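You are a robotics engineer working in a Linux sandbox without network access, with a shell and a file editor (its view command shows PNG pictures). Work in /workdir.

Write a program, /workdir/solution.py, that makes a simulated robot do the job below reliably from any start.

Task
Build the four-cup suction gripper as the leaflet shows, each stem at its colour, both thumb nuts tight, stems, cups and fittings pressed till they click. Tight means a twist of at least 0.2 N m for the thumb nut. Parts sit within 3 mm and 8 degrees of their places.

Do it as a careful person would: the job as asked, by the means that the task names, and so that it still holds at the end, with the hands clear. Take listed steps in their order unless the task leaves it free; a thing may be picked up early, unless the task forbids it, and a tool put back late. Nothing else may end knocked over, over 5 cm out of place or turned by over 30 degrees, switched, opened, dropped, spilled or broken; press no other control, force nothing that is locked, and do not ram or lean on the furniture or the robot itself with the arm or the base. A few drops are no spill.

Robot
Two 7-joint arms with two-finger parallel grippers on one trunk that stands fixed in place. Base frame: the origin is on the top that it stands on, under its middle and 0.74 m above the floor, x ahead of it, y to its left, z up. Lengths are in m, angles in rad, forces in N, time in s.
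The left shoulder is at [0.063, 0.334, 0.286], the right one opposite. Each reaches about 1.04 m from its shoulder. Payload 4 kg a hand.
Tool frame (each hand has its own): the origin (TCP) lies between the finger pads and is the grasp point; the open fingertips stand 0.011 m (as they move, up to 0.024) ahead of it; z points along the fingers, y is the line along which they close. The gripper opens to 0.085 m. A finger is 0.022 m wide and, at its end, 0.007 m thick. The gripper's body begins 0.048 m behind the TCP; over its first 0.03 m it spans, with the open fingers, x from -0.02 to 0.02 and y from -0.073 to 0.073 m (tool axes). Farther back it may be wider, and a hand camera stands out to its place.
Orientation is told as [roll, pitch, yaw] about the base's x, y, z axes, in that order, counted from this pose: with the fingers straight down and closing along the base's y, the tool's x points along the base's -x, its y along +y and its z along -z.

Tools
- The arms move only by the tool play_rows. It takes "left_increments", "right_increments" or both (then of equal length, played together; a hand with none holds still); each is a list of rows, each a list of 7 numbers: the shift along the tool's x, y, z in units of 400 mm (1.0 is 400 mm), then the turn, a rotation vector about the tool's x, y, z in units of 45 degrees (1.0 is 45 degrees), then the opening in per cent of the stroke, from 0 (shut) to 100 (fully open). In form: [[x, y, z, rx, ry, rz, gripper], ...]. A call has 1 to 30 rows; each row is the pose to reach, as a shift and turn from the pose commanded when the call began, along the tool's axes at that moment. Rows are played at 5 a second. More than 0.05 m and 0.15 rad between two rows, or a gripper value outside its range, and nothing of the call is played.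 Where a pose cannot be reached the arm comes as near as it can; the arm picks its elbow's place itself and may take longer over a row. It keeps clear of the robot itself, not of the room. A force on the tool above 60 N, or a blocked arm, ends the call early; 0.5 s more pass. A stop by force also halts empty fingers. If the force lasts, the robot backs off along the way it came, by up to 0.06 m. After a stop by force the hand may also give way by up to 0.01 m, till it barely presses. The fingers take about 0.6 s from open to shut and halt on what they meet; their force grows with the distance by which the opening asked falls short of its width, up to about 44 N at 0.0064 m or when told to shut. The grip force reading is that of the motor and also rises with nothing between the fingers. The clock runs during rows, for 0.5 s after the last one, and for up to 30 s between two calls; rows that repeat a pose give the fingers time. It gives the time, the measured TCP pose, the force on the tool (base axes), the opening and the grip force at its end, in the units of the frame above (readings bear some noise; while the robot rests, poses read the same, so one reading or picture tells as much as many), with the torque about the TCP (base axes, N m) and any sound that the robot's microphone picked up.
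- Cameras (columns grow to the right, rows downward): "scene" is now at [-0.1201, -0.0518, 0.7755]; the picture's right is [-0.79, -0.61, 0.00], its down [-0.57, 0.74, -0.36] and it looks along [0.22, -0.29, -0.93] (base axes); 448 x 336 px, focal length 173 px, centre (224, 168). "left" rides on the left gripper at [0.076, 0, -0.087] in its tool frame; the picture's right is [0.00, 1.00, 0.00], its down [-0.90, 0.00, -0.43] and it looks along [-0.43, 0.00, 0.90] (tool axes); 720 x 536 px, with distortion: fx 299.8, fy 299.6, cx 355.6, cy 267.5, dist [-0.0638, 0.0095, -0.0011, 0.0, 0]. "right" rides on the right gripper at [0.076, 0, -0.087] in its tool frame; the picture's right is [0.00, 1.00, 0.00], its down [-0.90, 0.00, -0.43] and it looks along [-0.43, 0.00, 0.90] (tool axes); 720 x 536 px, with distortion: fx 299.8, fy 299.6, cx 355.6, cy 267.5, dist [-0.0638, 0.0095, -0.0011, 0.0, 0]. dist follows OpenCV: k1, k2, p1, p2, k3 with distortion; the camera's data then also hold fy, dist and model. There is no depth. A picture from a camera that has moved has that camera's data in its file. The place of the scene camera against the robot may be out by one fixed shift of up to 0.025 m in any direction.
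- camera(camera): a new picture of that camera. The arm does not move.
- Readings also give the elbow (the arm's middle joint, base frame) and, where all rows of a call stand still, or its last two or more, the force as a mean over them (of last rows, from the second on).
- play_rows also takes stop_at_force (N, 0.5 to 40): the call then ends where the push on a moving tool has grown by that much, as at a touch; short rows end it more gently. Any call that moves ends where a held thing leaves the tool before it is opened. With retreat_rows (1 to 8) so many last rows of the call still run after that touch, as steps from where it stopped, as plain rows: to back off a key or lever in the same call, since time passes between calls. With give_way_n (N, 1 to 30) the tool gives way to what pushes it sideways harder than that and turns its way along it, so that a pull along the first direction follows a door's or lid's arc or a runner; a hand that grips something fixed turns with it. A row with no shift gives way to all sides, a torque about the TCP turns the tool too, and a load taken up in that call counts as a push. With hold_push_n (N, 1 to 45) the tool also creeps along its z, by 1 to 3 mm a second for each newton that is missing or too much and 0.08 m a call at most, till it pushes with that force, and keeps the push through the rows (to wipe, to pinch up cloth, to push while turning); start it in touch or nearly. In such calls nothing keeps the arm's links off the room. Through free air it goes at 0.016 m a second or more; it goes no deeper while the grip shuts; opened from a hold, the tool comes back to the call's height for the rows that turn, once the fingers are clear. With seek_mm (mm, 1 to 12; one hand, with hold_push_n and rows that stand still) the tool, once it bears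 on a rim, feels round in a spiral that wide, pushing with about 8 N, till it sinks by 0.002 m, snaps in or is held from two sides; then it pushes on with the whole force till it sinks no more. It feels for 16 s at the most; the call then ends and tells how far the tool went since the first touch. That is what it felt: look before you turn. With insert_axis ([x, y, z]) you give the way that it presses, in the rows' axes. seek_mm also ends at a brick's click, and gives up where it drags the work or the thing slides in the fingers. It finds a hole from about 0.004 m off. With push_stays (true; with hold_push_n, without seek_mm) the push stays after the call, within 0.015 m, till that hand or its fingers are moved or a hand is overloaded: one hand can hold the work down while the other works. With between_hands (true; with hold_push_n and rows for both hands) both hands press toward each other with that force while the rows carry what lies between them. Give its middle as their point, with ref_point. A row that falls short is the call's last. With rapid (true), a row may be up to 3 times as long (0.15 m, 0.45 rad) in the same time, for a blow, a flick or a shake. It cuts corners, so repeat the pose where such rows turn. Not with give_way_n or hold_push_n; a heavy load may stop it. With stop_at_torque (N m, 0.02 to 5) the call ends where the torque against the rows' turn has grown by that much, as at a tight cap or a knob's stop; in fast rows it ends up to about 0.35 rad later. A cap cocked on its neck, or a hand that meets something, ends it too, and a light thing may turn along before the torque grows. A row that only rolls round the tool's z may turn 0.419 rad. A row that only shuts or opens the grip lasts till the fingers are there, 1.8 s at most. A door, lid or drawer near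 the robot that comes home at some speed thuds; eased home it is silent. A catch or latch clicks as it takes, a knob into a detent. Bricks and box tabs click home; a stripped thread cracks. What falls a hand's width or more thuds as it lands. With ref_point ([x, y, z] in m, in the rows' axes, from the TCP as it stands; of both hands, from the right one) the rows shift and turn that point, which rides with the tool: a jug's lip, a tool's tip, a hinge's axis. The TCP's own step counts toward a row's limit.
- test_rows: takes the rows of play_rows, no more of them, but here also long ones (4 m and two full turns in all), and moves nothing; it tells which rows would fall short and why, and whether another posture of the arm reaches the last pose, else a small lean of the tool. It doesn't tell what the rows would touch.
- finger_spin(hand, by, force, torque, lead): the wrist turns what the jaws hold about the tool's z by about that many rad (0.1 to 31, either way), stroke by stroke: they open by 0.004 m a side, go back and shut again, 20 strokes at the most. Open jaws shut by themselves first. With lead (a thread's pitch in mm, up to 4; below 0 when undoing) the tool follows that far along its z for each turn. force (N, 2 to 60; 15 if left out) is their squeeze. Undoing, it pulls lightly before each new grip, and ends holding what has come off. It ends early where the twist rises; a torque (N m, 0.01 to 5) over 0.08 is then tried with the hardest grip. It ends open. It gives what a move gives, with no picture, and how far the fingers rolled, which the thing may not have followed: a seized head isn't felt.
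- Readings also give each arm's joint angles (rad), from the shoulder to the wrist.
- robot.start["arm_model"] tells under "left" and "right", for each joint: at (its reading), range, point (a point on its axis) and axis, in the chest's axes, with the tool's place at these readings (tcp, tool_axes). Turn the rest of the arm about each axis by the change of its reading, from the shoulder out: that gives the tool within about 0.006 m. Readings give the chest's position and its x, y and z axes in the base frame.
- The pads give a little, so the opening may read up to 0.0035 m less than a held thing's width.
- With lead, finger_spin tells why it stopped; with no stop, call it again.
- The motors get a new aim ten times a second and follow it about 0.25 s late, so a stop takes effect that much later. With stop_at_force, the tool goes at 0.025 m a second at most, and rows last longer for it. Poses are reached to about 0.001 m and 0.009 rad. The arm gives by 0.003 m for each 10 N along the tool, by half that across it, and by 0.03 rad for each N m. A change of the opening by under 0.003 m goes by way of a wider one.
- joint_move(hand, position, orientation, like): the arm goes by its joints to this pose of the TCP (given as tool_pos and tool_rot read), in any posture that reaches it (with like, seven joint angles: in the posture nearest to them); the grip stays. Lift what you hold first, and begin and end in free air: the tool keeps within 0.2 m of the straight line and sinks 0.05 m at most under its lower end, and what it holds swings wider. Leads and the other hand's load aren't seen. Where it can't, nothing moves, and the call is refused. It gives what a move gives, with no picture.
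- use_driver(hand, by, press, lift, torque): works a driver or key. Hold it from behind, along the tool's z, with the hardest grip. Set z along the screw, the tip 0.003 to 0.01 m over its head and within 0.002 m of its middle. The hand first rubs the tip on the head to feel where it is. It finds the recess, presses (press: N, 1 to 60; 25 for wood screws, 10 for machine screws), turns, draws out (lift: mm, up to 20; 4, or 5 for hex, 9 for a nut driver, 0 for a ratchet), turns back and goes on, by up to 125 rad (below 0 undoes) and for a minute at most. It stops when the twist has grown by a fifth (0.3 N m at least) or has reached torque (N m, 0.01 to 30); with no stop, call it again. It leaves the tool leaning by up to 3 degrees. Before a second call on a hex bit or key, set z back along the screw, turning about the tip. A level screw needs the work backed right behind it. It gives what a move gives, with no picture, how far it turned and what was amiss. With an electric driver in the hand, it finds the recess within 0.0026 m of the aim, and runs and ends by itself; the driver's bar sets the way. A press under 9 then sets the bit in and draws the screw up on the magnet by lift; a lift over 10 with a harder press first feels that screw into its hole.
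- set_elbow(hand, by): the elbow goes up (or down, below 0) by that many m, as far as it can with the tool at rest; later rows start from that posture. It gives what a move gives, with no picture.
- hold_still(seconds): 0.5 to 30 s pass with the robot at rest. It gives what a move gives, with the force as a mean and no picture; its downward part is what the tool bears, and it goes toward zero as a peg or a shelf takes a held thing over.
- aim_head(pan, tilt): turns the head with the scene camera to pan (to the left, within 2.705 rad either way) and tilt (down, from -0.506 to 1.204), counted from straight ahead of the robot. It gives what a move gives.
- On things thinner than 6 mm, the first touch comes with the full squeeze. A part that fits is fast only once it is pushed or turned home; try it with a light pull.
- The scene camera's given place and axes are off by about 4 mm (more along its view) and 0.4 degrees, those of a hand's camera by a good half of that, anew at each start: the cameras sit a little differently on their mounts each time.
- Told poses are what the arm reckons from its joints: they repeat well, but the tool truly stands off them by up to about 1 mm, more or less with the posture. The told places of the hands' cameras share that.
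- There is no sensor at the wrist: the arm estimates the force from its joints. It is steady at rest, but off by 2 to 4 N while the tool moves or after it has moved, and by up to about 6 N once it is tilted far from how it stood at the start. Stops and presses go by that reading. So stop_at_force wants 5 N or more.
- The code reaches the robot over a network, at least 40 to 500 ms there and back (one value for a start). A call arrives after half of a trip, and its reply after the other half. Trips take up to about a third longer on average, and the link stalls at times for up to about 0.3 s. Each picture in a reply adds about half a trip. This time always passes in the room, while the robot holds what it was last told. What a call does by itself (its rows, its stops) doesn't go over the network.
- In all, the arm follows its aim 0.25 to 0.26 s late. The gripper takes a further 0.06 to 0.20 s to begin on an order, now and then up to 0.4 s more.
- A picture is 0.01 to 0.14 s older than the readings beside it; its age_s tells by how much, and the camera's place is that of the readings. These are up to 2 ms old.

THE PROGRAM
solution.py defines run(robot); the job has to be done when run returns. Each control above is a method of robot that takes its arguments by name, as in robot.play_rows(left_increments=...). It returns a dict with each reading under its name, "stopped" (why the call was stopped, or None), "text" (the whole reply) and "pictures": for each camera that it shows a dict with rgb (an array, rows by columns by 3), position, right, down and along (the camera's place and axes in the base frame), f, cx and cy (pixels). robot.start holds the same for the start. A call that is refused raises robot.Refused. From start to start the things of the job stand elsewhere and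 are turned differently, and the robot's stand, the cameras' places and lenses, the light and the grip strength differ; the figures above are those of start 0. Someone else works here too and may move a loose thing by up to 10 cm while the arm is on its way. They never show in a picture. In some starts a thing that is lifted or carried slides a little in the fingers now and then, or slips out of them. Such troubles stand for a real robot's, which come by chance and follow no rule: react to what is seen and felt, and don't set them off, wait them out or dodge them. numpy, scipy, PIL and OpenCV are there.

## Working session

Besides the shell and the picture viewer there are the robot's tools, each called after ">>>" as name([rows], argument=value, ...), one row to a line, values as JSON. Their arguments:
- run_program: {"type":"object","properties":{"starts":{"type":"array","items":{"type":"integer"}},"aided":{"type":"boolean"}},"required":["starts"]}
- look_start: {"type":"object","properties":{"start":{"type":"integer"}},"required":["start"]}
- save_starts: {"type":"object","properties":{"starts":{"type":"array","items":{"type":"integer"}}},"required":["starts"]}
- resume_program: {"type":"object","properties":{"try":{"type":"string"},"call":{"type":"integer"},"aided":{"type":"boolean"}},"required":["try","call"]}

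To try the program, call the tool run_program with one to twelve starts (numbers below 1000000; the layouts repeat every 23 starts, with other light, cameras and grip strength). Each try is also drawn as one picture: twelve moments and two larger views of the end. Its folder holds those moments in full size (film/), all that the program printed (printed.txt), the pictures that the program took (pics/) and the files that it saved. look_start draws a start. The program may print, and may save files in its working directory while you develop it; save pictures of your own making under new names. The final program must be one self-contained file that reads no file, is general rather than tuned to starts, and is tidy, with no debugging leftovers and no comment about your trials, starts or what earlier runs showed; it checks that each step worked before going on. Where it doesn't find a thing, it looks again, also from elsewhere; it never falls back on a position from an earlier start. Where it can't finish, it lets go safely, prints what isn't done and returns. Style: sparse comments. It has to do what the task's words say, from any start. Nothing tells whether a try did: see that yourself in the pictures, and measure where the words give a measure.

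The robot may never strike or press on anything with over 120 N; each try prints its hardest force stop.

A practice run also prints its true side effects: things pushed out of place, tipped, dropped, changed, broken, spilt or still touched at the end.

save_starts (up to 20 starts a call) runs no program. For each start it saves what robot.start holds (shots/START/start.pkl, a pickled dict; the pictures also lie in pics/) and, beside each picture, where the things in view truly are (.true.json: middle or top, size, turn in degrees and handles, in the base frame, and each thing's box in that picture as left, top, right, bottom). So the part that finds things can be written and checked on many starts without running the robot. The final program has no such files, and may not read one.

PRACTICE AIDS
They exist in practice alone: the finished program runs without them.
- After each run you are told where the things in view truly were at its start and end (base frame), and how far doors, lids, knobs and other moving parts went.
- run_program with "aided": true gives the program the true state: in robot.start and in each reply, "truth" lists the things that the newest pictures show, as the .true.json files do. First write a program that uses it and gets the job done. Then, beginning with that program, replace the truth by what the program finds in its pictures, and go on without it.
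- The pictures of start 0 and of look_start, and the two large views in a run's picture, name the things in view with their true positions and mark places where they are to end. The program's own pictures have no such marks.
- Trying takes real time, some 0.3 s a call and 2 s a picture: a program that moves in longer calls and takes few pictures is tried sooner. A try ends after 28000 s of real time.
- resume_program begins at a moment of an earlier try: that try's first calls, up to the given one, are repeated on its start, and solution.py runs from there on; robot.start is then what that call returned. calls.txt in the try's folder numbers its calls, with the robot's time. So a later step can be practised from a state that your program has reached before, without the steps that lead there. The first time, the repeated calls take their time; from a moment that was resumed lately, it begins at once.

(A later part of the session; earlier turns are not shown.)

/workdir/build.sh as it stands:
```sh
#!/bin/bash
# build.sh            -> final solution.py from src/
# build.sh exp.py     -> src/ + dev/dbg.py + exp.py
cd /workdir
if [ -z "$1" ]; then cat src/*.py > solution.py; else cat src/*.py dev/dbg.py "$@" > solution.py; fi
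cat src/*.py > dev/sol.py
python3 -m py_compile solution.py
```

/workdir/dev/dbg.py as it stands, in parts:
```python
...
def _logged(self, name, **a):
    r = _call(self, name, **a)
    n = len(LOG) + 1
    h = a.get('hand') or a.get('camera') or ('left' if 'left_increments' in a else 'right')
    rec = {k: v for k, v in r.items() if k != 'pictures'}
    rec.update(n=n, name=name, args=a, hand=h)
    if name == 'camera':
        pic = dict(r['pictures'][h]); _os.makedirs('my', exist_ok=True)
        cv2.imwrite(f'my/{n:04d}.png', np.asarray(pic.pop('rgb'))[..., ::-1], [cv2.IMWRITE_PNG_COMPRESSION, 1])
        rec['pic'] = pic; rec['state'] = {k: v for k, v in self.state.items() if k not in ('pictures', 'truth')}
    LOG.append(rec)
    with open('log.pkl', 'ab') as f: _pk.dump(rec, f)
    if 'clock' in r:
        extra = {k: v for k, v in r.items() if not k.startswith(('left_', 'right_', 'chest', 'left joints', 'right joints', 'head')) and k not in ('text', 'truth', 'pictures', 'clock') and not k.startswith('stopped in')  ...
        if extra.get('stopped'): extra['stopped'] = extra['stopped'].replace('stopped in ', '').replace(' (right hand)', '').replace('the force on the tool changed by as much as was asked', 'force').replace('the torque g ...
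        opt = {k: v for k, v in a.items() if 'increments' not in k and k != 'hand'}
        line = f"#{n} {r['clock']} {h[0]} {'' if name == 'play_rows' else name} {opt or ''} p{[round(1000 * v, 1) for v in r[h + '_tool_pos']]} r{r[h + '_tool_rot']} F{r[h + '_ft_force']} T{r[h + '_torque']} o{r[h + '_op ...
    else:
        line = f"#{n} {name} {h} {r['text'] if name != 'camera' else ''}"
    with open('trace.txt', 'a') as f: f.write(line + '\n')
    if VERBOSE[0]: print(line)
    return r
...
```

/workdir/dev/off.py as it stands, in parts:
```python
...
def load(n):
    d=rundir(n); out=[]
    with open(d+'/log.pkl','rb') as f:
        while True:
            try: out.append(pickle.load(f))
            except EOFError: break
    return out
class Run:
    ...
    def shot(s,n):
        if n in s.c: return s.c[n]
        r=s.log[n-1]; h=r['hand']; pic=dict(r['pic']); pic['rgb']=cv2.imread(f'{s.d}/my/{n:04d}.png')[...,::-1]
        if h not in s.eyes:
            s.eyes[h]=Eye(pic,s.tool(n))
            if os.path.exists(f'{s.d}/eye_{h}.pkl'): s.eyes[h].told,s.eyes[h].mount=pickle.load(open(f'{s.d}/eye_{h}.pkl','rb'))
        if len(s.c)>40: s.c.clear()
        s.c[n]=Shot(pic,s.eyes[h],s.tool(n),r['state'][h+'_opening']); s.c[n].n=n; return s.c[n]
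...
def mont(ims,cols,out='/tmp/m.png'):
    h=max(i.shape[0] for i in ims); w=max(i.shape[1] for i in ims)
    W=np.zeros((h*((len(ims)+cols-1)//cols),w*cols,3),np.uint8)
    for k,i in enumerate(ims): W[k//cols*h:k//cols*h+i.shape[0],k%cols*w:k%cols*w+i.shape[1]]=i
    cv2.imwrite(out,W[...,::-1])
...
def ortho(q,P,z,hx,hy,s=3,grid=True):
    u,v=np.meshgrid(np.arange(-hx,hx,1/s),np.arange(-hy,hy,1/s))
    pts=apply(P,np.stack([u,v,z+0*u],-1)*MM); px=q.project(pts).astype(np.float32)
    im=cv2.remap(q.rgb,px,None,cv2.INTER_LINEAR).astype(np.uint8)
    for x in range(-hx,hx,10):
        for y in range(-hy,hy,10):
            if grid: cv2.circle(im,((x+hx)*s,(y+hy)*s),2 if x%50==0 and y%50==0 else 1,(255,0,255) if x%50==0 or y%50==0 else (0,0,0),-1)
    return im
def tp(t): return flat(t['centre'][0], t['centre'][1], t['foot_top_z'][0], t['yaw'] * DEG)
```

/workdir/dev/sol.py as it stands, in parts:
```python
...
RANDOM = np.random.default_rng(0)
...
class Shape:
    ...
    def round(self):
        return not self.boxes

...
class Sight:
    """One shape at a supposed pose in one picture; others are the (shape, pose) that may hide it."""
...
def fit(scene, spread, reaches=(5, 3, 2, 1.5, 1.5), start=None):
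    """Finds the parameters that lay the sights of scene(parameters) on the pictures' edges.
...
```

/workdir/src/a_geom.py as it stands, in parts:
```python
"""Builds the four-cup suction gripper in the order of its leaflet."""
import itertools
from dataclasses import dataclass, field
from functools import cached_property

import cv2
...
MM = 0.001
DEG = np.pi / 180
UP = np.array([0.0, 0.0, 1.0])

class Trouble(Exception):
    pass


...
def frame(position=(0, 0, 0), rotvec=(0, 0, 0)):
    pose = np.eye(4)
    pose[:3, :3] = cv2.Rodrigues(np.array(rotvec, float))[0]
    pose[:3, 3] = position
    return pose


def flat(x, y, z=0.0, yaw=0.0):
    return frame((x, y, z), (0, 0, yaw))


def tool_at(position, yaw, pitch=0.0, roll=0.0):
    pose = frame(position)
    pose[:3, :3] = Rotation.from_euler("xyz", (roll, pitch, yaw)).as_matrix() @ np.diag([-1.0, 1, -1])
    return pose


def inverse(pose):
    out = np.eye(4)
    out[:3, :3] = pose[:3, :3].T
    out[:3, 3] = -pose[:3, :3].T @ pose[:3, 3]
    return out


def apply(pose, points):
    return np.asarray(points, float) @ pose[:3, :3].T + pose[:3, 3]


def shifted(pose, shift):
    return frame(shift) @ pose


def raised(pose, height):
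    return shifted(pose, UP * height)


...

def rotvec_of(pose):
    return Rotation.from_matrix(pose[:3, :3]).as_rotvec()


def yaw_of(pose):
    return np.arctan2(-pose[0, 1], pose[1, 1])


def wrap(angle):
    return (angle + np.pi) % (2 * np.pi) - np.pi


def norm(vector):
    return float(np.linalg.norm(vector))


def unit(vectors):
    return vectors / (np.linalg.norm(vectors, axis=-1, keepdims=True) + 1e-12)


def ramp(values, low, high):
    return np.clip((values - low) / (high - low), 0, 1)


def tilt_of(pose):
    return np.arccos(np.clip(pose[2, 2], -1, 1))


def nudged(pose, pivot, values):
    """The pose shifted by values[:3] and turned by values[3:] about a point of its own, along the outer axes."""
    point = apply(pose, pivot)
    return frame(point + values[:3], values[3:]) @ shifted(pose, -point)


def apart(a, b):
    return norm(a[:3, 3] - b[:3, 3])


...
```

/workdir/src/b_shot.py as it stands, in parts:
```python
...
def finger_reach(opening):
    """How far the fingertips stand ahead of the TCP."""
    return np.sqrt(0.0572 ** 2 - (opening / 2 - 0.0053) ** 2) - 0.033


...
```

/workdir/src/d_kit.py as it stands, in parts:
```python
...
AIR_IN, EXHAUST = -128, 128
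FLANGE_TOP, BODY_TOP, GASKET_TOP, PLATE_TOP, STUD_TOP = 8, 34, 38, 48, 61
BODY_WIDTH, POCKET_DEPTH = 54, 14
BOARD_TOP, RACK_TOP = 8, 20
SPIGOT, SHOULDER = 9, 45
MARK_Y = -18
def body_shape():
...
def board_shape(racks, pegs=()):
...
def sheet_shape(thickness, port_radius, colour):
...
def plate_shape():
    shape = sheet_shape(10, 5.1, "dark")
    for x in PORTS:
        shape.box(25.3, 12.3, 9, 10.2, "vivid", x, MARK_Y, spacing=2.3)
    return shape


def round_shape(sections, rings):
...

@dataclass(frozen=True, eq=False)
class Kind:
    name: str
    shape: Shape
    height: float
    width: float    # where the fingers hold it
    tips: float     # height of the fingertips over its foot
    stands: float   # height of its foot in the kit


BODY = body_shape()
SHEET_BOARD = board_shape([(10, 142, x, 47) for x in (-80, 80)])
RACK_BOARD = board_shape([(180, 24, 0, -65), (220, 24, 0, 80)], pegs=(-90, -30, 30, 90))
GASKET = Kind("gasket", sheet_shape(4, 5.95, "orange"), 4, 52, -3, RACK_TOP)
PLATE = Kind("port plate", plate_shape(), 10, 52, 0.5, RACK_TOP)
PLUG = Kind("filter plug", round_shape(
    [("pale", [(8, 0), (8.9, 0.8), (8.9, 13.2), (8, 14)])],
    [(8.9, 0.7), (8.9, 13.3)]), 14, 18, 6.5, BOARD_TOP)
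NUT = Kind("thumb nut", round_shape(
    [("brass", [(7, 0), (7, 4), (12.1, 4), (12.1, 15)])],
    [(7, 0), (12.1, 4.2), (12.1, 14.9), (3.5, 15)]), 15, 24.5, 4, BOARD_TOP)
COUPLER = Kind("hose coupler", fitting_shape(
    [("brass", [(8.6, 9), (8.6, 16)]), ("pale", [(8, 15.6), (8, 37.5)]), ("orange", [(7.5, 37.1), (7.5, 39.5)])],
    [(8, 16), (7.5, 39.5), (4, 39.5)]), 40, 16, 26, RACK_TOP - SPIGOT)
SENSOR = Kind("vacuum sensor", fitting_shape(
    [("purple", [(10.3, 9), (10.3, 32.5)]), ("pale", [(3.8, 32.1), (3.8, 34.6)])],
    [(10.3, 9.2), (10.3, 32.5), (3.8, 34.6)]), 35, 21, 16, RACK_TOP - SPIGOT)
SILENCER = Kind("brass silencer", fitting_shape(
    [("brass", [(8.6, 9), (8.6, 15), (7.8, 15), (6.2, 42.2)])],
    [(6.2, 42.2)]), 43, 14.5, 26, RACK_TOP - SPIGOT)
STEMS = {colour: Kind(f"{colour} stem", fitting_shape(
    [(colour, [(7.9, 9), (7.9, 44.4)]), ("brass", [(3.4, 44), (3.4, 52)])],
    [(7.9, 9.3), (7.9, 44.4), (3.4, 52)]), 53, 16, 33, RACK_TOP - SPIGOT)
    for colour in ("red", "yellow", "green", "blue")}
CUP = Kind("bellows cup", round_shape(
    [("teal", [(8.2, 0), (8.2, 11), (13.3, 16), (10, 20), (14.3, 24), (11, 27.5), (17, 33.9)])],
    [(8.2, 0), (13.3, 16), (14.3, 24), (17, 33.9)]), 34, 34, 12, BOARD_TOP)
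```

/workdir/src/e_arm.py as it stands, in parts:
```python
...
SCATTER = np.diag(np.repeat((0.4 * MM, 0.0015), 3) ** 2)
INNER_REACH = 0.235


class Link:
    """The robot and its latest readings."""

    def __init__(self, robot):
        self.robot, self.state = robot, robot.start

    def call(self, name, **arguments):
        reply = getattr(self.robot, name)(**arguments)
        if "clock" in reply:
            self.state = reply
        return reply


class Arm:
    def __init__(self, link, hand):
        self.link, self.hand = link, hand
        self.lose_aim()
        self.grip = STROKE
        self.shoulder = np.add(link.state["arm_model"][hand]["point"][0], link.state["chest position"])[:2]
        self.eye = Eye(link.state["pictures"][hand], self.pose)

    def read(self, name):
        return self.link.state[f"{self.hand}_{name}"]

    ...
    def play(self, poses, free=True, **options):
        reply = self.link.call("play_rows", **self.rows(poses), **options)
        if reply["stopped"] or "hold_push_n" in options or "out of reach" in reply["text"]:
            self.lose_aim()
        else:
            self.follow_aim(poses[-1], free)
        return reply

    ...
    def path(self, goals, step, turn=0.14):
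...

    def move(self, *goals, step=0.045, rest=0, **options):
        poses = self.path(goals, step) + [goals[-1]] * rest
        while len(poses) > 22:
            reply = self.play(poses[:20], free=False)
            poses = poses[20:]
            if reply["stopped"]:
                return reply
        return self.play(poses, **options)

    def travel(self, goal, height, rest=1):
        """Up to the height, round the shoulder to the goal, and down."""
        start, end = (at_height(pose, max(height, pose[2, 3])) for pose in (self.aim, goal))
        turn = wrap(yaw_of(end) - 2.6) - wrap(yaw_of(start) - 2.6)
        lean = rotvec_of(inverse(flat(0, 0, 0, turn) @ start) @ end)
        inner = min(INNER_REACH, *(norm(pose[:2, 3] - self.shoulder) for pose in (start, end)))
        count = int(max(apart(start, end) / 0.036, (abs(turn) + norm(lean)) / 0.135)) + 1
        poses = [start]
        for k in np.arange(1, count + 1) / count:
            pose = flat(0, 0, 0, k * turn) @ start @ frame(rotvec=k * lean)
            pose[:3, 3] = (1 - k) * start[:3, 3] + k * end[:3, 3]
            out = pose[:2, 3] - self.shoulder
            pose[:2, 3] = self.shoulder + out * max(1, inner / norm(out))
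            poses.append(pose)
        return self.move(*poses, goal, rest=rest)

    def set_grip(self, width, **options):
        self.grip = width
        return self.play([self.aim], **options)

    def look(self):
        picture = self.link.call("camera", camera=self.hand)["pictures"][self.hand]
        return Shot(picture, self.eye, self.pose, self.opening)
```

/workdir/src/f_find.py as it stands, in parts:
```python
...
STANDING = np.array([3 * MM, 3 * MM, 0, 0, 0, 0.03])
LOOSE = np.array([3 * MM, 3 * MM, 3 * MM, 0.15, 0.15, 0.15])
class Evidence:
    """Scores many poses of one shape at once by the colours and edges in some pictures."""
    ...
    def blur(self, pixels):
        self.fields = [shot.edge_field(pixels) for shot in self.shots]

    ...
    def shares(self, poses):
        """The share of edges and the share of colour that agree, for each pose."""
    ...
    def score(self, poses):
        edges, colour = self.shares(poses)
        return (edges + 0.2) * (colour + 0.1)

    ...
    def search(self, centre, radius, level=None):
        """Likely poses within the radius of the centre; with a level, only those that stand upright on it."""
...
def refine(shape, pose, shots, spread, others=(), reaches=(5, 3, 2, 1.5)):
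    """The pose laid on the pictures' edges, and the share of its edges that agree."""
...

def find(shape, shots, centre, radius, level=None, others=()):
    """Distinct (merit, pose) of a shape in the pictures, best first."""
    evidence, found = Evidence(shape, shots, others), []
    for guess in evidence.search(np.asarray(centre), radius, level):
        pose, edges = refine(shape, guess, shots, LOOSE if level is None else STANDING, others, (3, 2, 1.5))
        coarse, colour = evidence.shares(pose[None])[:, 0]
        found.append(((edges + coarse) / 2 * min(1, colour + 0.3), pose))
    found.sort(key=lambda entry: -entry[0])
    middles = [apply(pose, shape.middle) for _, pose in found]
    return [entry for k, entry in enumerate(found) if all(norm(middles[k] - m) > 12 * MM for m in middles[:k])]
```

```bash
cd /workdir && python3 - <<'E'
p='src/a_geom.py'; s=open(p).read()
s=s.replace("from functools import cached_property\n","from functools import cached_property, lru_cache\n")
s=s.replace('''def rotvec_of(pose):''','''def backed(tool, distance):
    return tool @ frame((0, 0, -distance))


def rotvec_of(pose):''')
s=s.replace('''class Trouble(Exception):
    pass
''','''class Mishap(Exception):
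    """An attempt went wrong and can be made again."""


class Trouble(Exception):
    """The job cannot go on."""
''')
open(p,'w').write(s)

p='src/d_kit.py'; s=open(p).read()
a=s.index("@dataclass(frozen=True"); 
s=s[:a]+'''@dataclass(frozen=True, eq=False)
class Kind:
    name: str
    shape: Shape
    width: float    # where the fingers hold it
    tips: float     # height of the fingertips over its foot
    stands: float   # height of its foot in the kit,
    entry: float    # where it meets the rim of its place,
    lowered: float  # where the hand has brought it in far enough,
    seated: float   # and in the finished gripper
    soft: bool = False


def fitting(name, sections, rings, width, tips, surface):
    spigot = ("", [(4, 0), (4.8, 0.9), (4.8, SPIGOT + 0.4)])
    seated = surface - SPIGOT + 0.7
    return Kind(name, round_shape([spigot] + sections, [(4.8, 0.7)] + rings), width, tips,
                RACK_TOP - SPIGOT, surface, seated + 1.5, seated)


BODY = body_shape()
SHEET_BOARD = board_shape([(10, 142, x, 47) for x in (-80, 80)])
RACK_BOARD = board_shape([(180, 24, 0, -65), (220, 24, 0, 80)], pegs=(-90, -30, 30, 90))
PLUG = Kind("filter plug", round_shape(
    [("pale", [(8, 0), (8.9, 0.8), (8.9, 13.2), (8, 14)])], [(8.9, 0.7), (8.9, 13.3)]),
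    18, 6.5, BOARD_TOP, BODY_TOP, BODY_TOP - 5.5, BODY_TOP - POCKET_DEPTH)
GASKET = Kind("gasket", sheet_shape(4, 5.95, "orange"), 52, -3, RACK_TOP, STUD_TOP, BODY_TOP + 4, BODY_TOP, soft=True)
PLATE = Kind("port plate", plate_shape(), 52, 0.5, RACK_TOP, STUD_TOP, GASKET_TOP + 1.5, GASKET_TOP + 0.4)
NUT = Kind("thumb nut", round_shape(
    [("brass", [(7, 0), (7, 4), (12.1, 4), (12.1, 15)])], [(7, 0), (12.1, 4.2), (12.1, 14.9), (3.5, 15)]),
    25, 4, BOARD_TOP, STUD_TOP, THREAD_TOP + 0.5, PLATE_TOP)
COUPLER = fitting(
    "hose coupler",
    [("brass", [(8.6, 9), (8.6, 16)]), ("pale", [(8, 15.6), (8, 37.5)]), ("orange", [(7.5, 37.1), (7.5, 39.5)])],
    [(8, 16), (7.5, 39.5), (4, 39.5)], 16, 26, BODY_TOP)
SENSOR = fitting(
    "vacuum sensor", [("purple", [(10.3, 9), (10.3, 32.5)]), ("pale", [(3.8, 32.1), (3.8, 34.6)])],
    [(10.3, 9.2), (10.3, 32.5), (3.8, 34.6)], 21, 16, PLATE_TOP)
SILENCER = fitting(
    "brass silencer", [("brass", [(8.6, 9), (8.6, 15), (7.8, 15), (6.2, 42.2)])], [(6.2, 42.2)], 14.5, 26, BODY_TOP)
STEMS = {colour: fitting(
    f"{colour} stem", [(colour, [(7.9, 9), (7.9, 44.4)]), ("brass", [(3.4, 44), (3.4, 52)])],
    [(7.9, 9.3), (7.9, 44.4), (3.4, 52)], 16, 31, PLATE_TOP) for colour in ("red", "yellow", "green", "blue")}
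CUP = Kind("bellows cup", round_shape(
    [("teal", [(8.2, 0), (8.2, 11), (13.3, 16), (10, 20), (14.3, 24), (11, 27.5), (17, CUP_HEIGHT)])],
    [(8.2, 0), (13.3, 16), (14.3, 24), (17, CUP_HEIGHT)]),
    34, 12, BOARD_TOP, BARB_TOP, BARB_TOP - 4, BARB_TOP - 8, soft=True)
FITTINGS = (COUPLER, SENSOR, SILENCER, *STEMS.values())
'''
s=s.replace('''FLANGE_TOP, BODY_TOP, GASKET_TOP, PLATE_TOP, STUD_TOP = 8, 34, 38, 48, 61
''','''FLANGE_TOP, BODY_TOP, GASKET_TOP, PLATE_TOP = 8, 34, 38, 48
THREAD_TOP, STUD_TOP, BARB_TOP = 54, 61, 92.5
''').replace("SPIGOT, SHOULDER = 9, 45","SPIGOT, CUP_HEIGHT, THREAD_PITCH = 9, 34, 1")
open(p,'w').write(s)

p='src/e_arm.py'; s=open(p).read()
s=s.replace("INNER_REACH = 0.235\n","UPPER_ARM, FOREARM, HAND = 0.421, 0.314, 0.31\n")
s=s.replace('''    """The robot and its latest readings."""

    def __init__(self, robot):
        self.robot, self.state = robot, robot.start
''','''    """The robot, its latest readings, and the clicks that it heard with the right hand's place at the time."""

    def __init__(self, robot):
        self.robot, self.state, self.sounds = robot, robot.start, []
''')
s=s.replace('''            self.state = reply
''','''            self.state = reply
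            self.sounds += [(sound, np.array(reply["right_tool_pos"]))
                            for sound in re.findall("snap|pop", reply.get("heard") or "")]
''')
s=s.replace('''["point"][0], link.state["chest position"])[:2]''','''["point"][1], link.state["chest position"])''')
a=s.index("    def move("); b=s.index("    def set_grip(")
s=s[:a]+'''    def move(self, *goals, step=0.045, rest=0, **options):
        poses = self.path(goals, step) + [goals[-1]] * rest
        while len(poses) > 28:
            reply = self.play(poses[:24], **{**options, "free": False})
            poses = poses[24:]
            if cut_short(reply):
                return reply
        return self.play(poses, **options)

    def creep(self, goal, force, step=0.005):
        """Moves until the goal or a touch that holds up a second time. Returns how far it stayed short."""
        short = np.inf
        for _ in range(6):
            if not cut_short(self.move(goal, step=step, free=False, stop_at_force=force)):
                return 0.0
            before, short = short, apart(self.pose, goal)
            if short < 1.5 * MM or before - short < 1.5 * MM:
                break
        return short

    def posture(self, poses):
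        """The wrist's distance from the shoulder, its bearing and its bend, and the hand's twist."""
        wrist = poses[..., :3, 3] - HAND * poses[..., :3, 2] - self.shoulder
        distance, out = np.linalg.norm(wrist, axis=-1), unit(wrist[..., :2])
        spread = (FOREARM ** 2 + distance ** 2 - UPPER_ARM ** 2) / (2 * FOREARM * distance)
        forearm = np.arcsin(spread.clip(-1, 1)) + np.arcsin(wrist[..., 2] / distance)
        lean = np.arctan2((poses[..., :2, 2] * out).sum(-1), -poses[..., 2, 2])
        bearing = np.arctan2(out[..., 1], out[..., 0])
        heading = np.arctan2(poses[..., 1, 0] + poses[..., 0, 1], poses[..., 0, 0] - poses[..., 1, 1])
        return distance, bearing, forearm - lean, wrap(heading - bearing)

    def cramped(self, poses):
        distance, _, bend, _ = self.posture(poses)
        return (distance < 0.253) | (bend < 0.16)

    def reaches(self, poses):
        distance, bearing, bend, twist = self.posture(poses)
        return ~self.cramped(poses) & (distance < 0.71) & (abs(bearing) < 1.7) & (bend < 1.9) & (abs(twist) < 2.4)

    def within_reach(self, pose):
        out = unit((pose[:3, 3] - self.shoulder) * (1, 1, 0))
        while self.cramped(pose) and norm(pose[:3, 3] - self.shoulder) < 0.6:
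            pose = shifted(pose, 2 * MM * out)
        return pose

    def route(self, goal, count=120):
        """Close-set poses from here to the goal that stay out of the shoulder's way and keep the hand untwisted."""
        ends = np.array([self.aim, goal])
        _, bearing, _, twist = self.posture(ends)
        yaws = bearing + twist + np.pi
        numbers = [np.r_[end[:3, 3], rotvec_of(end @ inverse(tool_at((0, 0, 0), yaw))), yaw] for end, yaw in zip(ends, yaws)]
        between = [self.within_reach(frame(n[:3], n[3:6]) @ tool_at((0, 0, 0), n[6])) for n in np.linspace(*numbers, count)]
        return np.array([self.aim, *between[1:-1], goal])

'''+s[b:]
s=s.replace('''        if reply["stopped"] or "hold_push_n" in options or "out of reach" in reply["text"]:''','''        if cut_short(reply) or "hold_push_n" in options:''')
s=s.replace('''class Arm:''','''def cut_short(reply):
    return bool(reply["stopped"]) or "out of reach" in reply["text"]


class Arm:''')
open(p,'w').write(s)
p='src/a_geom.py'; s=open(p).read(); s=s.replace("import itertools\n","import itertools\nimport re\n"); open(p,'w').write(s)
E
cat > src/g_room.py <<'E'


# ---------------------------------------------------------------- room for the hand

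MAP_CORNER, MAP_CELLS = np.array([-0.05, -1.05]), np.array([620, 1500])
MARGINS = (1, 3, 6, 10)
STEEPEST_LEAN = 56 * DEG


class Relief:
    """A height map, in cells of a millimetre, of the things on the table."""

    def __init__(self, things):
        points = np.concatenate([np.zeros((1, 3))] + [apply(pose, shape.skin) for shape, pose in things])
        points = points[np.argsort(points[:, 2])]
        heights = np.zeros(MAP_CELLS, np.float32)
        heights[self.cells(points)] = points[:, 2].clip(0)
        self.maps = {0: cv2.morphologyEx(heights, cv2.MORPH_CLOSE, np.ones((3, 3)))}

    @staticmethod
    def cells(points):
        index = ((points[..., :2] - MAP_CORNER) / MM).round().astype(int).clip(0, MAP_CELLS - 1)
        return index[..., 0], index[..., 1]

    def heights(self, points, margin=0):
        if margin not in self.maps:
            disc = cv2.getStructuringElement(cv2.MORPH_ELLIPSE, (2 * margin + 1,) * 2)
            self.maps[margin] = cv2.dilate(self.maps[0], disc)
        return self.maps[margin][self.cells(points)]

    def gaps(self, poses, cloud, margin):
        """For each pose of the cloud: how far it is above whatever lies within the margin (mm) of it."""
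        gaps = []
        for batch in np.array_split(poses, len(poses) // 300 + 1):
            points = cloud @ batch[:, :3, :3].transpose(0, 2, 1) + batch[:, None, :3, 3]
            gaps.append((points[..., 2] - self.heights(points, margin)).min(1))
        return np.concatenate(gaps)

    def elbow_room(self, tools, width):
        """For each tool pose: how many of the margins are free round fingers that hold this width (mm)."""
        room = np.zeros(len(tools), int)
        for passed, margin in enumerate(MARGINS):
            index = np.flatnonzero(room == passed)
            room[index] += self.gaps(tools[index], hand_cloud(width, width + 7), margin) > 0.4 * MM
        return room


def block(low, high, counts):
    points = np.array(list(itertools.product(*map(np.linspace, low, high, counts))))
    return points[(np.isclose(points, low) | np.isclose(points, high)).any(1)]


@lru_cache(None)
def hand_cloud(shut, opened):
    """Points on the hand in the tool frame, its fingers swept between two openings (mm)."""
    finger = block((-11, 0, 0), (11, 1, 42), (7, 4, 13))
    outer = opened / 2 + np.interp(finger[:, 2], (3, 15, 42), (7.3, 14, 16))
    finger = np.c_[finger[:, 0], shut / 2 + finger[:, 1] * (outer - shut / 2), finger[:, 2]]
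    knuckles = block((-20, -1, 44), (20, 1, 110), (7, 13, 9))
    knuckles[:, 1] *= np.interp(knuckles[:, 2], (44, 80), (opened / 2 + 31, 75))
    tip = finger_reach(shut * MM) / MM
    fingers = np.r_[finger, finger * (1, -1, 1), knuckles] * (1, 1, -1) + (0, 0, tip)
    camera = block((45, -22, -112), (92, 22, -80), (6, 6, 4))
    wrist = block((-42, -42, -280), (42, 42, -85), (6, 6, 12))
    return np.r_[fingers, camera, wrist] * MM


@dataclass(eq=False)
class Hold:
    """How a part sits in the hand: its pose in the tool frame, and its width (mm) between the pads."""
    pose: np.ndarray
    width: float
    flaw: float = 0.0

    @property
    def askew(self):
        return np.pi - tilt_of(self.pose)


def hold_at(point, width, depth, angle=0.0, side=0.0, flaw=0.0):
    """The hold that has a point of the part at a depth between the fingers, its axis turned about the pads' normal."""
    pads = frame((side * MM, 0, finger_reach(width * MM) - depth * MM), (0, np.pi + angle, 0))
    return Hold(pads @ frame(-np.array(point) * MM), width, flaw)


def usual_hold(kind):
    return hold_at((0, 0, kind.tips), kind.width, 0)


@lru_cache(None)
def other_holds(kind):
    """The holds that keep a part securely, for when it does not stand free and upright."""
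    shape = kind.shape
    if not shape.round:
        return [hold_at((x, 0, tips), kind.width, 0, angle, flaw=abs(x) / 60 + abs(angle) + tips / 12)
                for x in range(-84, 85, 12) for angle in (0, -0.3, 0.3)
                for tips in (-3, -1, 0.7, 3, 5) if tips < shape.middle[2] / MM]
    holds, middle = [], shape.middle / MM
    skin = shape.skin[shape.skin[:, 1] >= 0] / MM - middle
    spine = skin[(skin[:, 1] == 0) & (skin[:, 0] > 0)]
    for side, depth in itertools.product(range(-16, 17, 4), range(-12, 27, 2)):
        for angle in np.arange(-180, 180, 10) * DEG:
            turn = frame((side, 0, -depth), (0, np.pi + angle, 0))
            skin_in, spine_in = (np.minimum(11 - abs(p[:, 0]), -p[:, 2]) for p in (apply(turn, skin), apply(turn, spine * UP)))
            half = skin[skin_in > -2, 1].max(initial=0)
            touch = (spine[:, 0] > half - 0.5) & (spine_in > 0)
            if half > 6 and spine_in[touch].max(initial=0) > 2.9:
                flaw = (0.4 * ramp(spine_in[touch].max(), 8, 3) + 0.2 * ramp(np.ptp(spine[touch, 2]), 12, 0)
                        + abs(spine[touch, 2].mean()) / 60)
                holds.append(hold_at(middle, round(2 * half), depth, angle, side, flaw))
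        bite = min(11 - abs(side), depth)
        if bite > 2.9 and not kind.soft:
            ends = hold_at((0, 0, 0), round(2 * middle[2]), depth, 0, side, 0.2 + 0.5 * ramp(bite, 8, 3))
            holds += [Hold(ends.pose @ frame(rotvec=(sign * np.pi / 2, 0, 0)) @ frame(-shape.middle), ends.width, ends.flaw)
                      for sign in (1, -1)]
    return holds


def turned_over(pose, shape):
    return pose @ frame(2 * shape.middle, (np.pi, 0, 0))


def same_poses(kind, pose, taking=False):
    """The poses that count as the same for this kind of part; a hand can take any sheet from either side."""
    if kind.shape.round:
        turns = np.arctan2(pose[2, 1], pose[2, 0] + 1e-9) + np.arange(0, 360, 15) * DEG
    else:
        turns = (0, np.pi) if kind is GASKET or taking else (0,)
    return np.array([pose @ flat(0, 0, 0, turn) for turn in turns])


def strain(arm, tools):
    """How awkward each tool pose is; infinite where it is out of the question."""
    lean = np.arccos(-tools[:, 2, 2].clip(-1, 1))
    possible = arm.reaches(tools) & (lean < STEEPEST_LEAN) & (abs(tools[:, 2, 1]) < 0.6)
    return np.where(possible, 0.4 * lean + abs(tools[:, 2, 1]) + 0.06 * arm.posture(tools)[3] ** 2, np.inf)


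def stance(arm, relief, hold, places, like=None):
    """The handiest tool pose that holds a part at one of the places, or None."""
    tools = places @ inverse(hold.pose)
    cost = strain(arm, tools)
    if like is not None:
        cost += 0.3 * (1 - tools[:, :3, 1] @ like[:3, 1])
    tools, cost = tools[cost < np.inf], cost[cost < np.inf]
    room = relief.elbow_room(tools, hold.width)
    return tools[np.where(room > 0, cost - 0.3 * room, np.inf).argmin()] if room.any() else None


def plan_grasp(arm, relief, kind, pose, seats, failed):
    """The tool pose and width to take a part with: if it can be, one that needs no second grip to reach the seats."""
    def mountable(hold):
        return hold.askew < STEEPEST_LEAN and stance(arm, relief, hold, seats) is not None

    if tilt_of(pose) < 12 * DEG and len(failed) < 2:
        tool = stance(arm, relief, usual_hold(kind), same_poses(kind, pose, True), tool_at((0, 0, 0), np.pi))
        if tool is not None:
            return tool, kind.width
    holds, places = other_holds(kind), same_poses(kind, pose, True)
    if kind is PLUG:
        places = np.r_[places, same_poses(kind, turned_over(pose, kind.shape))]
    tools = np.concatenate([places @ inverse(hold.pose) for hold in holds])
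    which = np.repeat(np.arange(len(holds)), len(places))
    widths, flaws = np.array([(hold.width, hold.flaw) for hold in holds])[which].T
    cost = strain(arm, tools) + flaws
    for width in set(widths):
        index = np.flatnonzero((cost < np.inf) & (widths == width))
        cost[index] += np.array((np.inf, 0.7, 0.3, 0.1, 0))[relief.elbow_room(tools[index], width)]
    for number in set(which[cost < np.inf]):
        hold = holds[number]
        cost[which == number] += 0 if mountable(hold) else 0.7 * (1 + (hold.askew > 52 * DEG) + (hold.askew > 138 * DEG))
    for tool in failed:
        cost += ramp(np.linalg.norm((tools - tool)[:, :3] * (1, 1, 1, 30), axis=(1, 2)), 1.0, 0.3)
    if cost.min() == np.inf:
        raise Mishap("there is no room for the fingers")
    return tools[cost.argmin()], widths[cost.argmin()]


def plan_set_down(arm, relief, kind, hold):
    """The tool pose that puts a held part, as nearly upright as it goes, on a free and level spot close by."""
    spots = np.mgrid[0.16:0.33:0.02, -0.86:0.26:0.02, 0:1].reshape(3, -1).T
    angles = np.arange(0, 360, 15) * DEG
    patch = np.concatenate([np.c_[np.cos(angles), np.sin(angles), 0 * angles] * r for r in np.arange(0, 0.05, 0.006)])
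    ground = relief.heights(spots[:, None] + patch * (1, 1 if kind.shape.round else 2.6, 1), 3)
    spots[:, 2] = ground.max(1)
    spots = spots[(np.ptp(ground, axis=1) < MM) & (np.linalg.norm((spots - arm.shoulder)[:, :2], axis=1) > 0.33)]
    spots = spots[np.argsort(np.linalg.norm(spots - arm.aim[:3, 3], axis=1) + RANDOM.uniform(0, 0.03, len(spots)))]
    for tilt, spot in itertools.product((0, np.pi / 2, np.pi) if kind.shape.round else (0,), spots[:24]):
        bearing = np.arctan2(*(spot - arm.shoulder)[1::-1])
        yaw = bearing - np.sign(bearing) * 1.2 if kind.shape.round else np.pi / 2
        place = flat(0, 0, 0, yaw) @ frame(rotvec=(0, tilt, 0)) @ frame(-kind.shape.middle)
        place = shifted(place, spot - UP * apply(place, kind.shape.skin)[:, 2].min())
        for drop in (0, 3 * MM, 7 * MM)[:3 if tilt else 2]:
            tool = stance(arm, relief, hold, same_poses(kind, raised(place, drop), True))
            if tool is not None:
                return tool
    raise Trouble(f"there is no place to put the {kind.name} down")
E
cat > src/h_hand.py <<'E'


# ---------------------------------------------------------------- looking, taking and carrying

STATIONS = [(0.24, y) for y in (-0.6, -0.3, 0.0, 0.22, -0.82)]
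VIEW_HEIGHT = 0.16
PLAIN_MERIT = 0.3


@dataclass(eq=False)
class Part:
    kind: Kind
    pose: np.ndarray
    known: bool = True      # the pose can be believed
    standing: bool = True   # upright, at a height that is known
    shots: tuple = ()       # the pictures that found it, if it is not standing
    port: float = 0.0       # its place along the body
    mounted: bool = False
    failed: list = field(default_factory=list)

    @property
    def thing(self):
        return self.kind.shape, self.pose


class Bench:
    """What is where on the table, and the right hand's ways to see it and move it."""

    def __init__(self, robot):
        self.link = Link(robot)
        self.arm = Arm(self.link, "right")
        self.body, self.boards, self.parts = None, [], []
        self.load = self.hold = None

    def things(self, *but):
        body = [] if self.body is None else [(BODY, self.body)]
        return body + [part.thing for part in self.parts if part.known and part not in (self.load, *but)]

    def relief(self, *but):
        return Relief(self.boards + self.things(*but))

    def place(self, part, height):
        return self.body @ flat(part.port * MM, 0, height * MM)

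    def go(self, goal):
        """Moves the hand to the goal over whatever is in the way, low and slow while it carries something."""
        arm = self.arm
        cloud = hand_cloud(*sorted((round(arm.opening / MM), round(arm.grip / MM))))
        clear, floor, step = 0.022, 0.06, 0.04
        if self.load:
            cloud = np.r_[cloud, apply(self.hold.pose, self.load.kind.shape.skin[::3])]
            clear, floor, step = 0.014, 0.035, 0.026
        relief = self.relief()
        for _ in range(3):
            route = arm.route(goal)
            lowest = (cloud @ route[:, 2, :3].T).min(0) + route[:, 2, 3]
            height = route[:, 2, 3] + np.maximum(clear - relief.gaps(route, cloud, 12), floor - lowest).clip(0)
            moves = np.diff(route, axis=0)
            rows = np.r_[0, np.maximum(np.linalg.norm(moves[:, :2, 3], axis=1) / step,
                                       np.linalg.norm(moves[:, :3, :3], axis=(1, 2)) / 0.17).cumsum()]
            route[:, 2, 3] = (height - 0.022 * (abs(rows - rows[:, None]) - 1).clip(0)).max(1)
            marks = np.linspace(0, rows[-1], int(rows[-1]) + 2)
            reply = arm.move(*route[abs(rows - marks[:, None]).argmin(1)], goal, step=0.048, rest=1)
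            self.check_load(reply)
            if not cut_short(reply):
                return
            if "left the tool" not in (reply["stopped"] or ""):
                self.check_load(arm.move(raised(arm.aim, 0.03), step=0.02))
                floor += 0.05
        raise Mishap("the hand did not get there")

    def check_load(self, reply):
        gone = self.arm.opening < 0.004 or self.arm.read("grip_force") < 2 or "left the tool" in (reply["stopped"] or "")
        if self.load and gone:
            raise Mishap("it slipped out of the fingers")

    def views(self, point, twists=(-1.1, 0, 1.1)):
        """Pictures from above a point, the hand turned another way for each."""
        arm, shots = self.arm, []
        bearing = np.arctan2(point[1] - arm.shoulder[1], point[0] - arm.shoulder[0])
        height = max(VIEW_HEIGHT, self.relief().heights(np.array(point), 80) + 0.055)
        for twist in twists if arm.posture(arm.aim)[3] < 0 else twists[::-1]:
            self.go(arm.within_reach(tool_at((*point[:2], height), np.pi + 0.6 * bearing + twist)))
            shots.append(arm.look())
        return shots

    def rounds(self, point):
        """Sets of pictures, each with the point that it shows: first round this one, then along the table."""
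        point = np.clip(point[:2], (0.17, -0.85), (0.36, 0.25))
        for station in [point] + sorted(STATIONS, key=lambda station: norm(station - point)):
            yield np.array(station), self.views(station)

    def settle(self, part, pose, shots):
        """Takes a pose from the pictures as the part's own, levelled if it stands on something known."""
        shape = part.kind.shape
        if part.kind is PLUG and pose[2, 2] < 0:
            pose = turned_over(pose, shape)
        ground = self.relief(part).heights(apply(pose, shape.skin[::5]) if not shape.round else pose[None, :3, 3]).max()
        level = min(ground, part.kind.stands * MM, key=lambda z: abs(z - pose[2, 3]))
        part.standing = tilt_of(pose) < (7 if shape.round else 1.5) * DEG and abs(level - pose[2, 3]) < 2.5 * MM
        if part.standing:
            pose = flat(*apply(pose, shape.middle)[:2], level, 0 if shape.round else yaw_of(pose))
        part.pose, part.known, part.shots = pose, True, () if part.standing else tuple(shots)

    def spot(self, part, shots, point):
        """Looks for a loose part in the pictures, however it lies."""
        shape, relief = part.kind.shape, self.relief(part)
        for merit, pose in find(shape, shots, point, 0.3, others=self.things(part)):
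            gap, lowest = relief.gaps(pose[None], shape.skin, 2)[0], apply(pose, shape.skin)[:, 2].min()
            buried = relief.heights(apply(pose, shape.middle)) > apply(pose, shape.middle)[2] and part.kind is PLUG
            if merit > PLAIN_MERIT and gap < 8 * MM and lowest > -4 * MM and not buried and pose[0, 3] > 0.02:
                self.settle(part, pose, shots)
                return True
        return False

    def confirm(self, part, shot):
        """Corrects the part's pose from a close picture, if it is still there."""
        shape, others = part.kind.shape, self.things(part)
        pose, _ = refine(shape, part.pose, (shot, *part.shots), STANDING if part.standing else LOOSE, others)
        if merit_of(shape, pose, [shot], others) < 0.8 * PLAIN_MERIT:
            raise Mishap("it is not where it was")
        change = pose @ inverse(part.pose)
        part.pose = pose
        return change

    def grasp(self, part, tool, width, look=True):
        """Comes in along the fingers and shuts them on the part."""
        arm, relief = self.arm, self.relief(part)
        arm.grip = (width + (14 if relief.elbow_room(tool[None], width)[0] > 2 else 7)) * MM
        nearest = apply(inverse(tool) @ part.pose, part.kind.shape.skin)[:, 2].min()
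        away = finger_reach(width * MM) - nearest
        self.go(backed(tool, away + 0.028))
        if look:
            tool = self.confirm(part, arm.look()) @ tool
        part.failed.append(tool)
        arm.move(backed(tool, away + 0.016), step=0.015)
        short = arm.creep(tool, 7)
        if short > 3.5 * MM:
            raise Mishap("the fingers met something")
        if short:
            arm.move(raised(arm.aim, 0.5 * MM), free=False)
        self.squeeze(part, width)
        if abs(arm.opening / MM - width) > 4:
            raise Mishap("the fingers did not get hold of it")
        pose = inverse(arm.aim) @ part.pose
        pose[1, 3] -= apply(pose, part.kind.shape.middle)[1]
        if part.kind is PLUG and pose[2, 2] > 0.1:
            pose = turned_over(pose, PLUG.shape)
        self.load, self.hold = part, Hold(pose, width)
        part.failed.clear()

    def squeeze(self, part, width):
        self.arm.set_grip((width - 4.5) * MM if part.kind.soft else 0, free=False)

    def take(self, part):
        seats = same_poses(part.kind, self.place(part, part.kind.lowered))
        self.grasp(part, *plan_grasp(self.arm, self.relief(part), part.kind, part.pose, seats, part.failed))
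        self.check_load(self.arm.move(raised(self.arm.aim, 0.02), step=0.007, free=False))

    def let_go(self, wider=7):
        """Opens a little and backs out along the fingers."""
        arm, away = self.arm, 0.03
        if self.load:
            self.load.pose = arm.pose @ self.hold.pose
            away = finger_reach(arm.opening) - apply(self.hold.pose, self.load.kind.shape.skin)[:, 2].min() + 0.012
            arm.set_grip(max(arm.opening, (self.hold.width - 1) * MM) + wider * MM, free=False)
        elif arm.read("grip_force") > 2:
            arm.set_grip(arm.opening + wider * MM, free=False)
        self.load = self.hold = None
        goal = backed(arm.aim, away)
        for _ in range(2):
            if not arm.move(goal, step=0.012)["stopped"]:
                break

    def measure_hold(self, shot):
        """Where the load sits in the fingers, which it may have slid or turned in."""
        shape, before = self.load.kind.shape, self.hold.pose
        pads = apply(inverse(before), (0, 0, finger_reach(shot.opening) - 0.007))

        def fitted(spread, start=None):
            return fit(lambda v: [Sight(shot, shape, shot.tool @ nudged(before, pads, v))], spread, (4, 3, 2, 1.5), start)

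        values, share = fitted((MM, MM, 0.4 * MM if shape.round else MM, 0.02, 0.05, 0.02))
        if share < 0.5 or abs(values[0]) > 1.2 * MM or abs(values[4]) > 3 * DEG:
            grid = np.array(list(itertools.product(np.arange(-9, 10, 1.5) * MM, [0], np.arange(-3, 24, 1.5) * MM,
                                                   [0], np.arange(-8, 9) * 3 * MM / shape.radius, [0])))
            evidence = Evidence(shape, [shot])
            evidence.blur(2.2)
            scores = evidence.score(np.array([shot.tool @ nudged(before, pads, v) for v in grid]))
            starts = [values, *grid[np.argsort(-scores * (1 - 20 * abs(grid[:, 0])))[:4]]]
            values, share = max((fitted((0.6 * MM, MM, 8 * MM, 0.02, 0.3, 0.02), v) for v in starts), key=lambda f: f[1])
        if share < 0.25:
            raise Mishap("it does not show in the fingers as it should")
        pose = nudged(before, pads, values)
        if shape.round:
            pose[:3, :3] = (frame(rotvec=(0, values[4] * (abs(values[4]) > 2.5 * DEG), 0)) @ before)[:3, :3]
        self.hold = Hold(pose, self.hold.width)

    def set_down(self):
        part = self.load
        tool = plan_set_down(self.arm, self.relief(), part.kind, self.hold)
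        self.go(raised(tool, 0.025))
        self.arm.creep(raised(tool, -2 * MM), 6, 0.003)
        self.let_go(14)
        part.known = False
E
python3 - <<'E'
p='/workdir/src/f_find.py'; s=open(p).read()
a=s.index("def find(")
s=s[:a]+'''def merit_of(shape, pose, shots, others=(), evidence=None):
    """How plainly the pictures show the shape at this pose, from 0 to 1."""
    _, edges = refine(shape, pose, shots, STANDING / 100, others, (1.5,))
    coarse, colour = (evidence or Evidence(shape, shots, others)).shares(pose[None])[:, 0]
    return (edges + coarse) / 2 * min(1, colour + 0.3)


def find(shape, shots, centre, radius, level=None, others=()):
    """Distinct (merit, pose) of a shape in the pictures, best first."""
    evidence = Evidence(shape, shots, others)
    poses = [refine(shape, guess, shots, LOOSE if level is None else STANDING, others, (3, 2, 1.5))[0]
             for guess in evidence.search(np.asarray(centre), radius, level)]
    found = sorted(((merit_of(shape, pose, shots, others, evidence), pose) for pose in poses), key=lambda entry: -entry[0])
    middles = [apply(pose, shape.middle) for _, pose in found]
    return [entry for k, entry in enumerate(found) if all(norm(middles[k] - m) > 12 * MM for m in middles[:k])]
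'''
open(p,'w').write(s)
E
./build.sh
```

```text
(no output)
```

```bash
cd /workdir && cat > /tmp/p.py <<'E'
import sys; sys.path.insert(0,'/workdir/dev')
from off import *
ims=[]
for run,ks in ((9,(16,34,52)),((19,23),(12,)),((19,24),(4,14)),((19,26),(12,)),((19,28),(12,)),(8,(36,40,44,48))):
    R=Run(run)
    for k in ks:
        q=R.shot(k); B=tp([t for t in R.log[k-1]['truth'] if 'body' in t['name']][0]); B,s=refine(BODY,B,[q],STANDING,reaches=(8,5,3,2))
        ims.append(ortho(q,B,34,120,20,3,False))
mont(ims,2)
E
python3 /tmp/p.py
```

```text
(no output)
```

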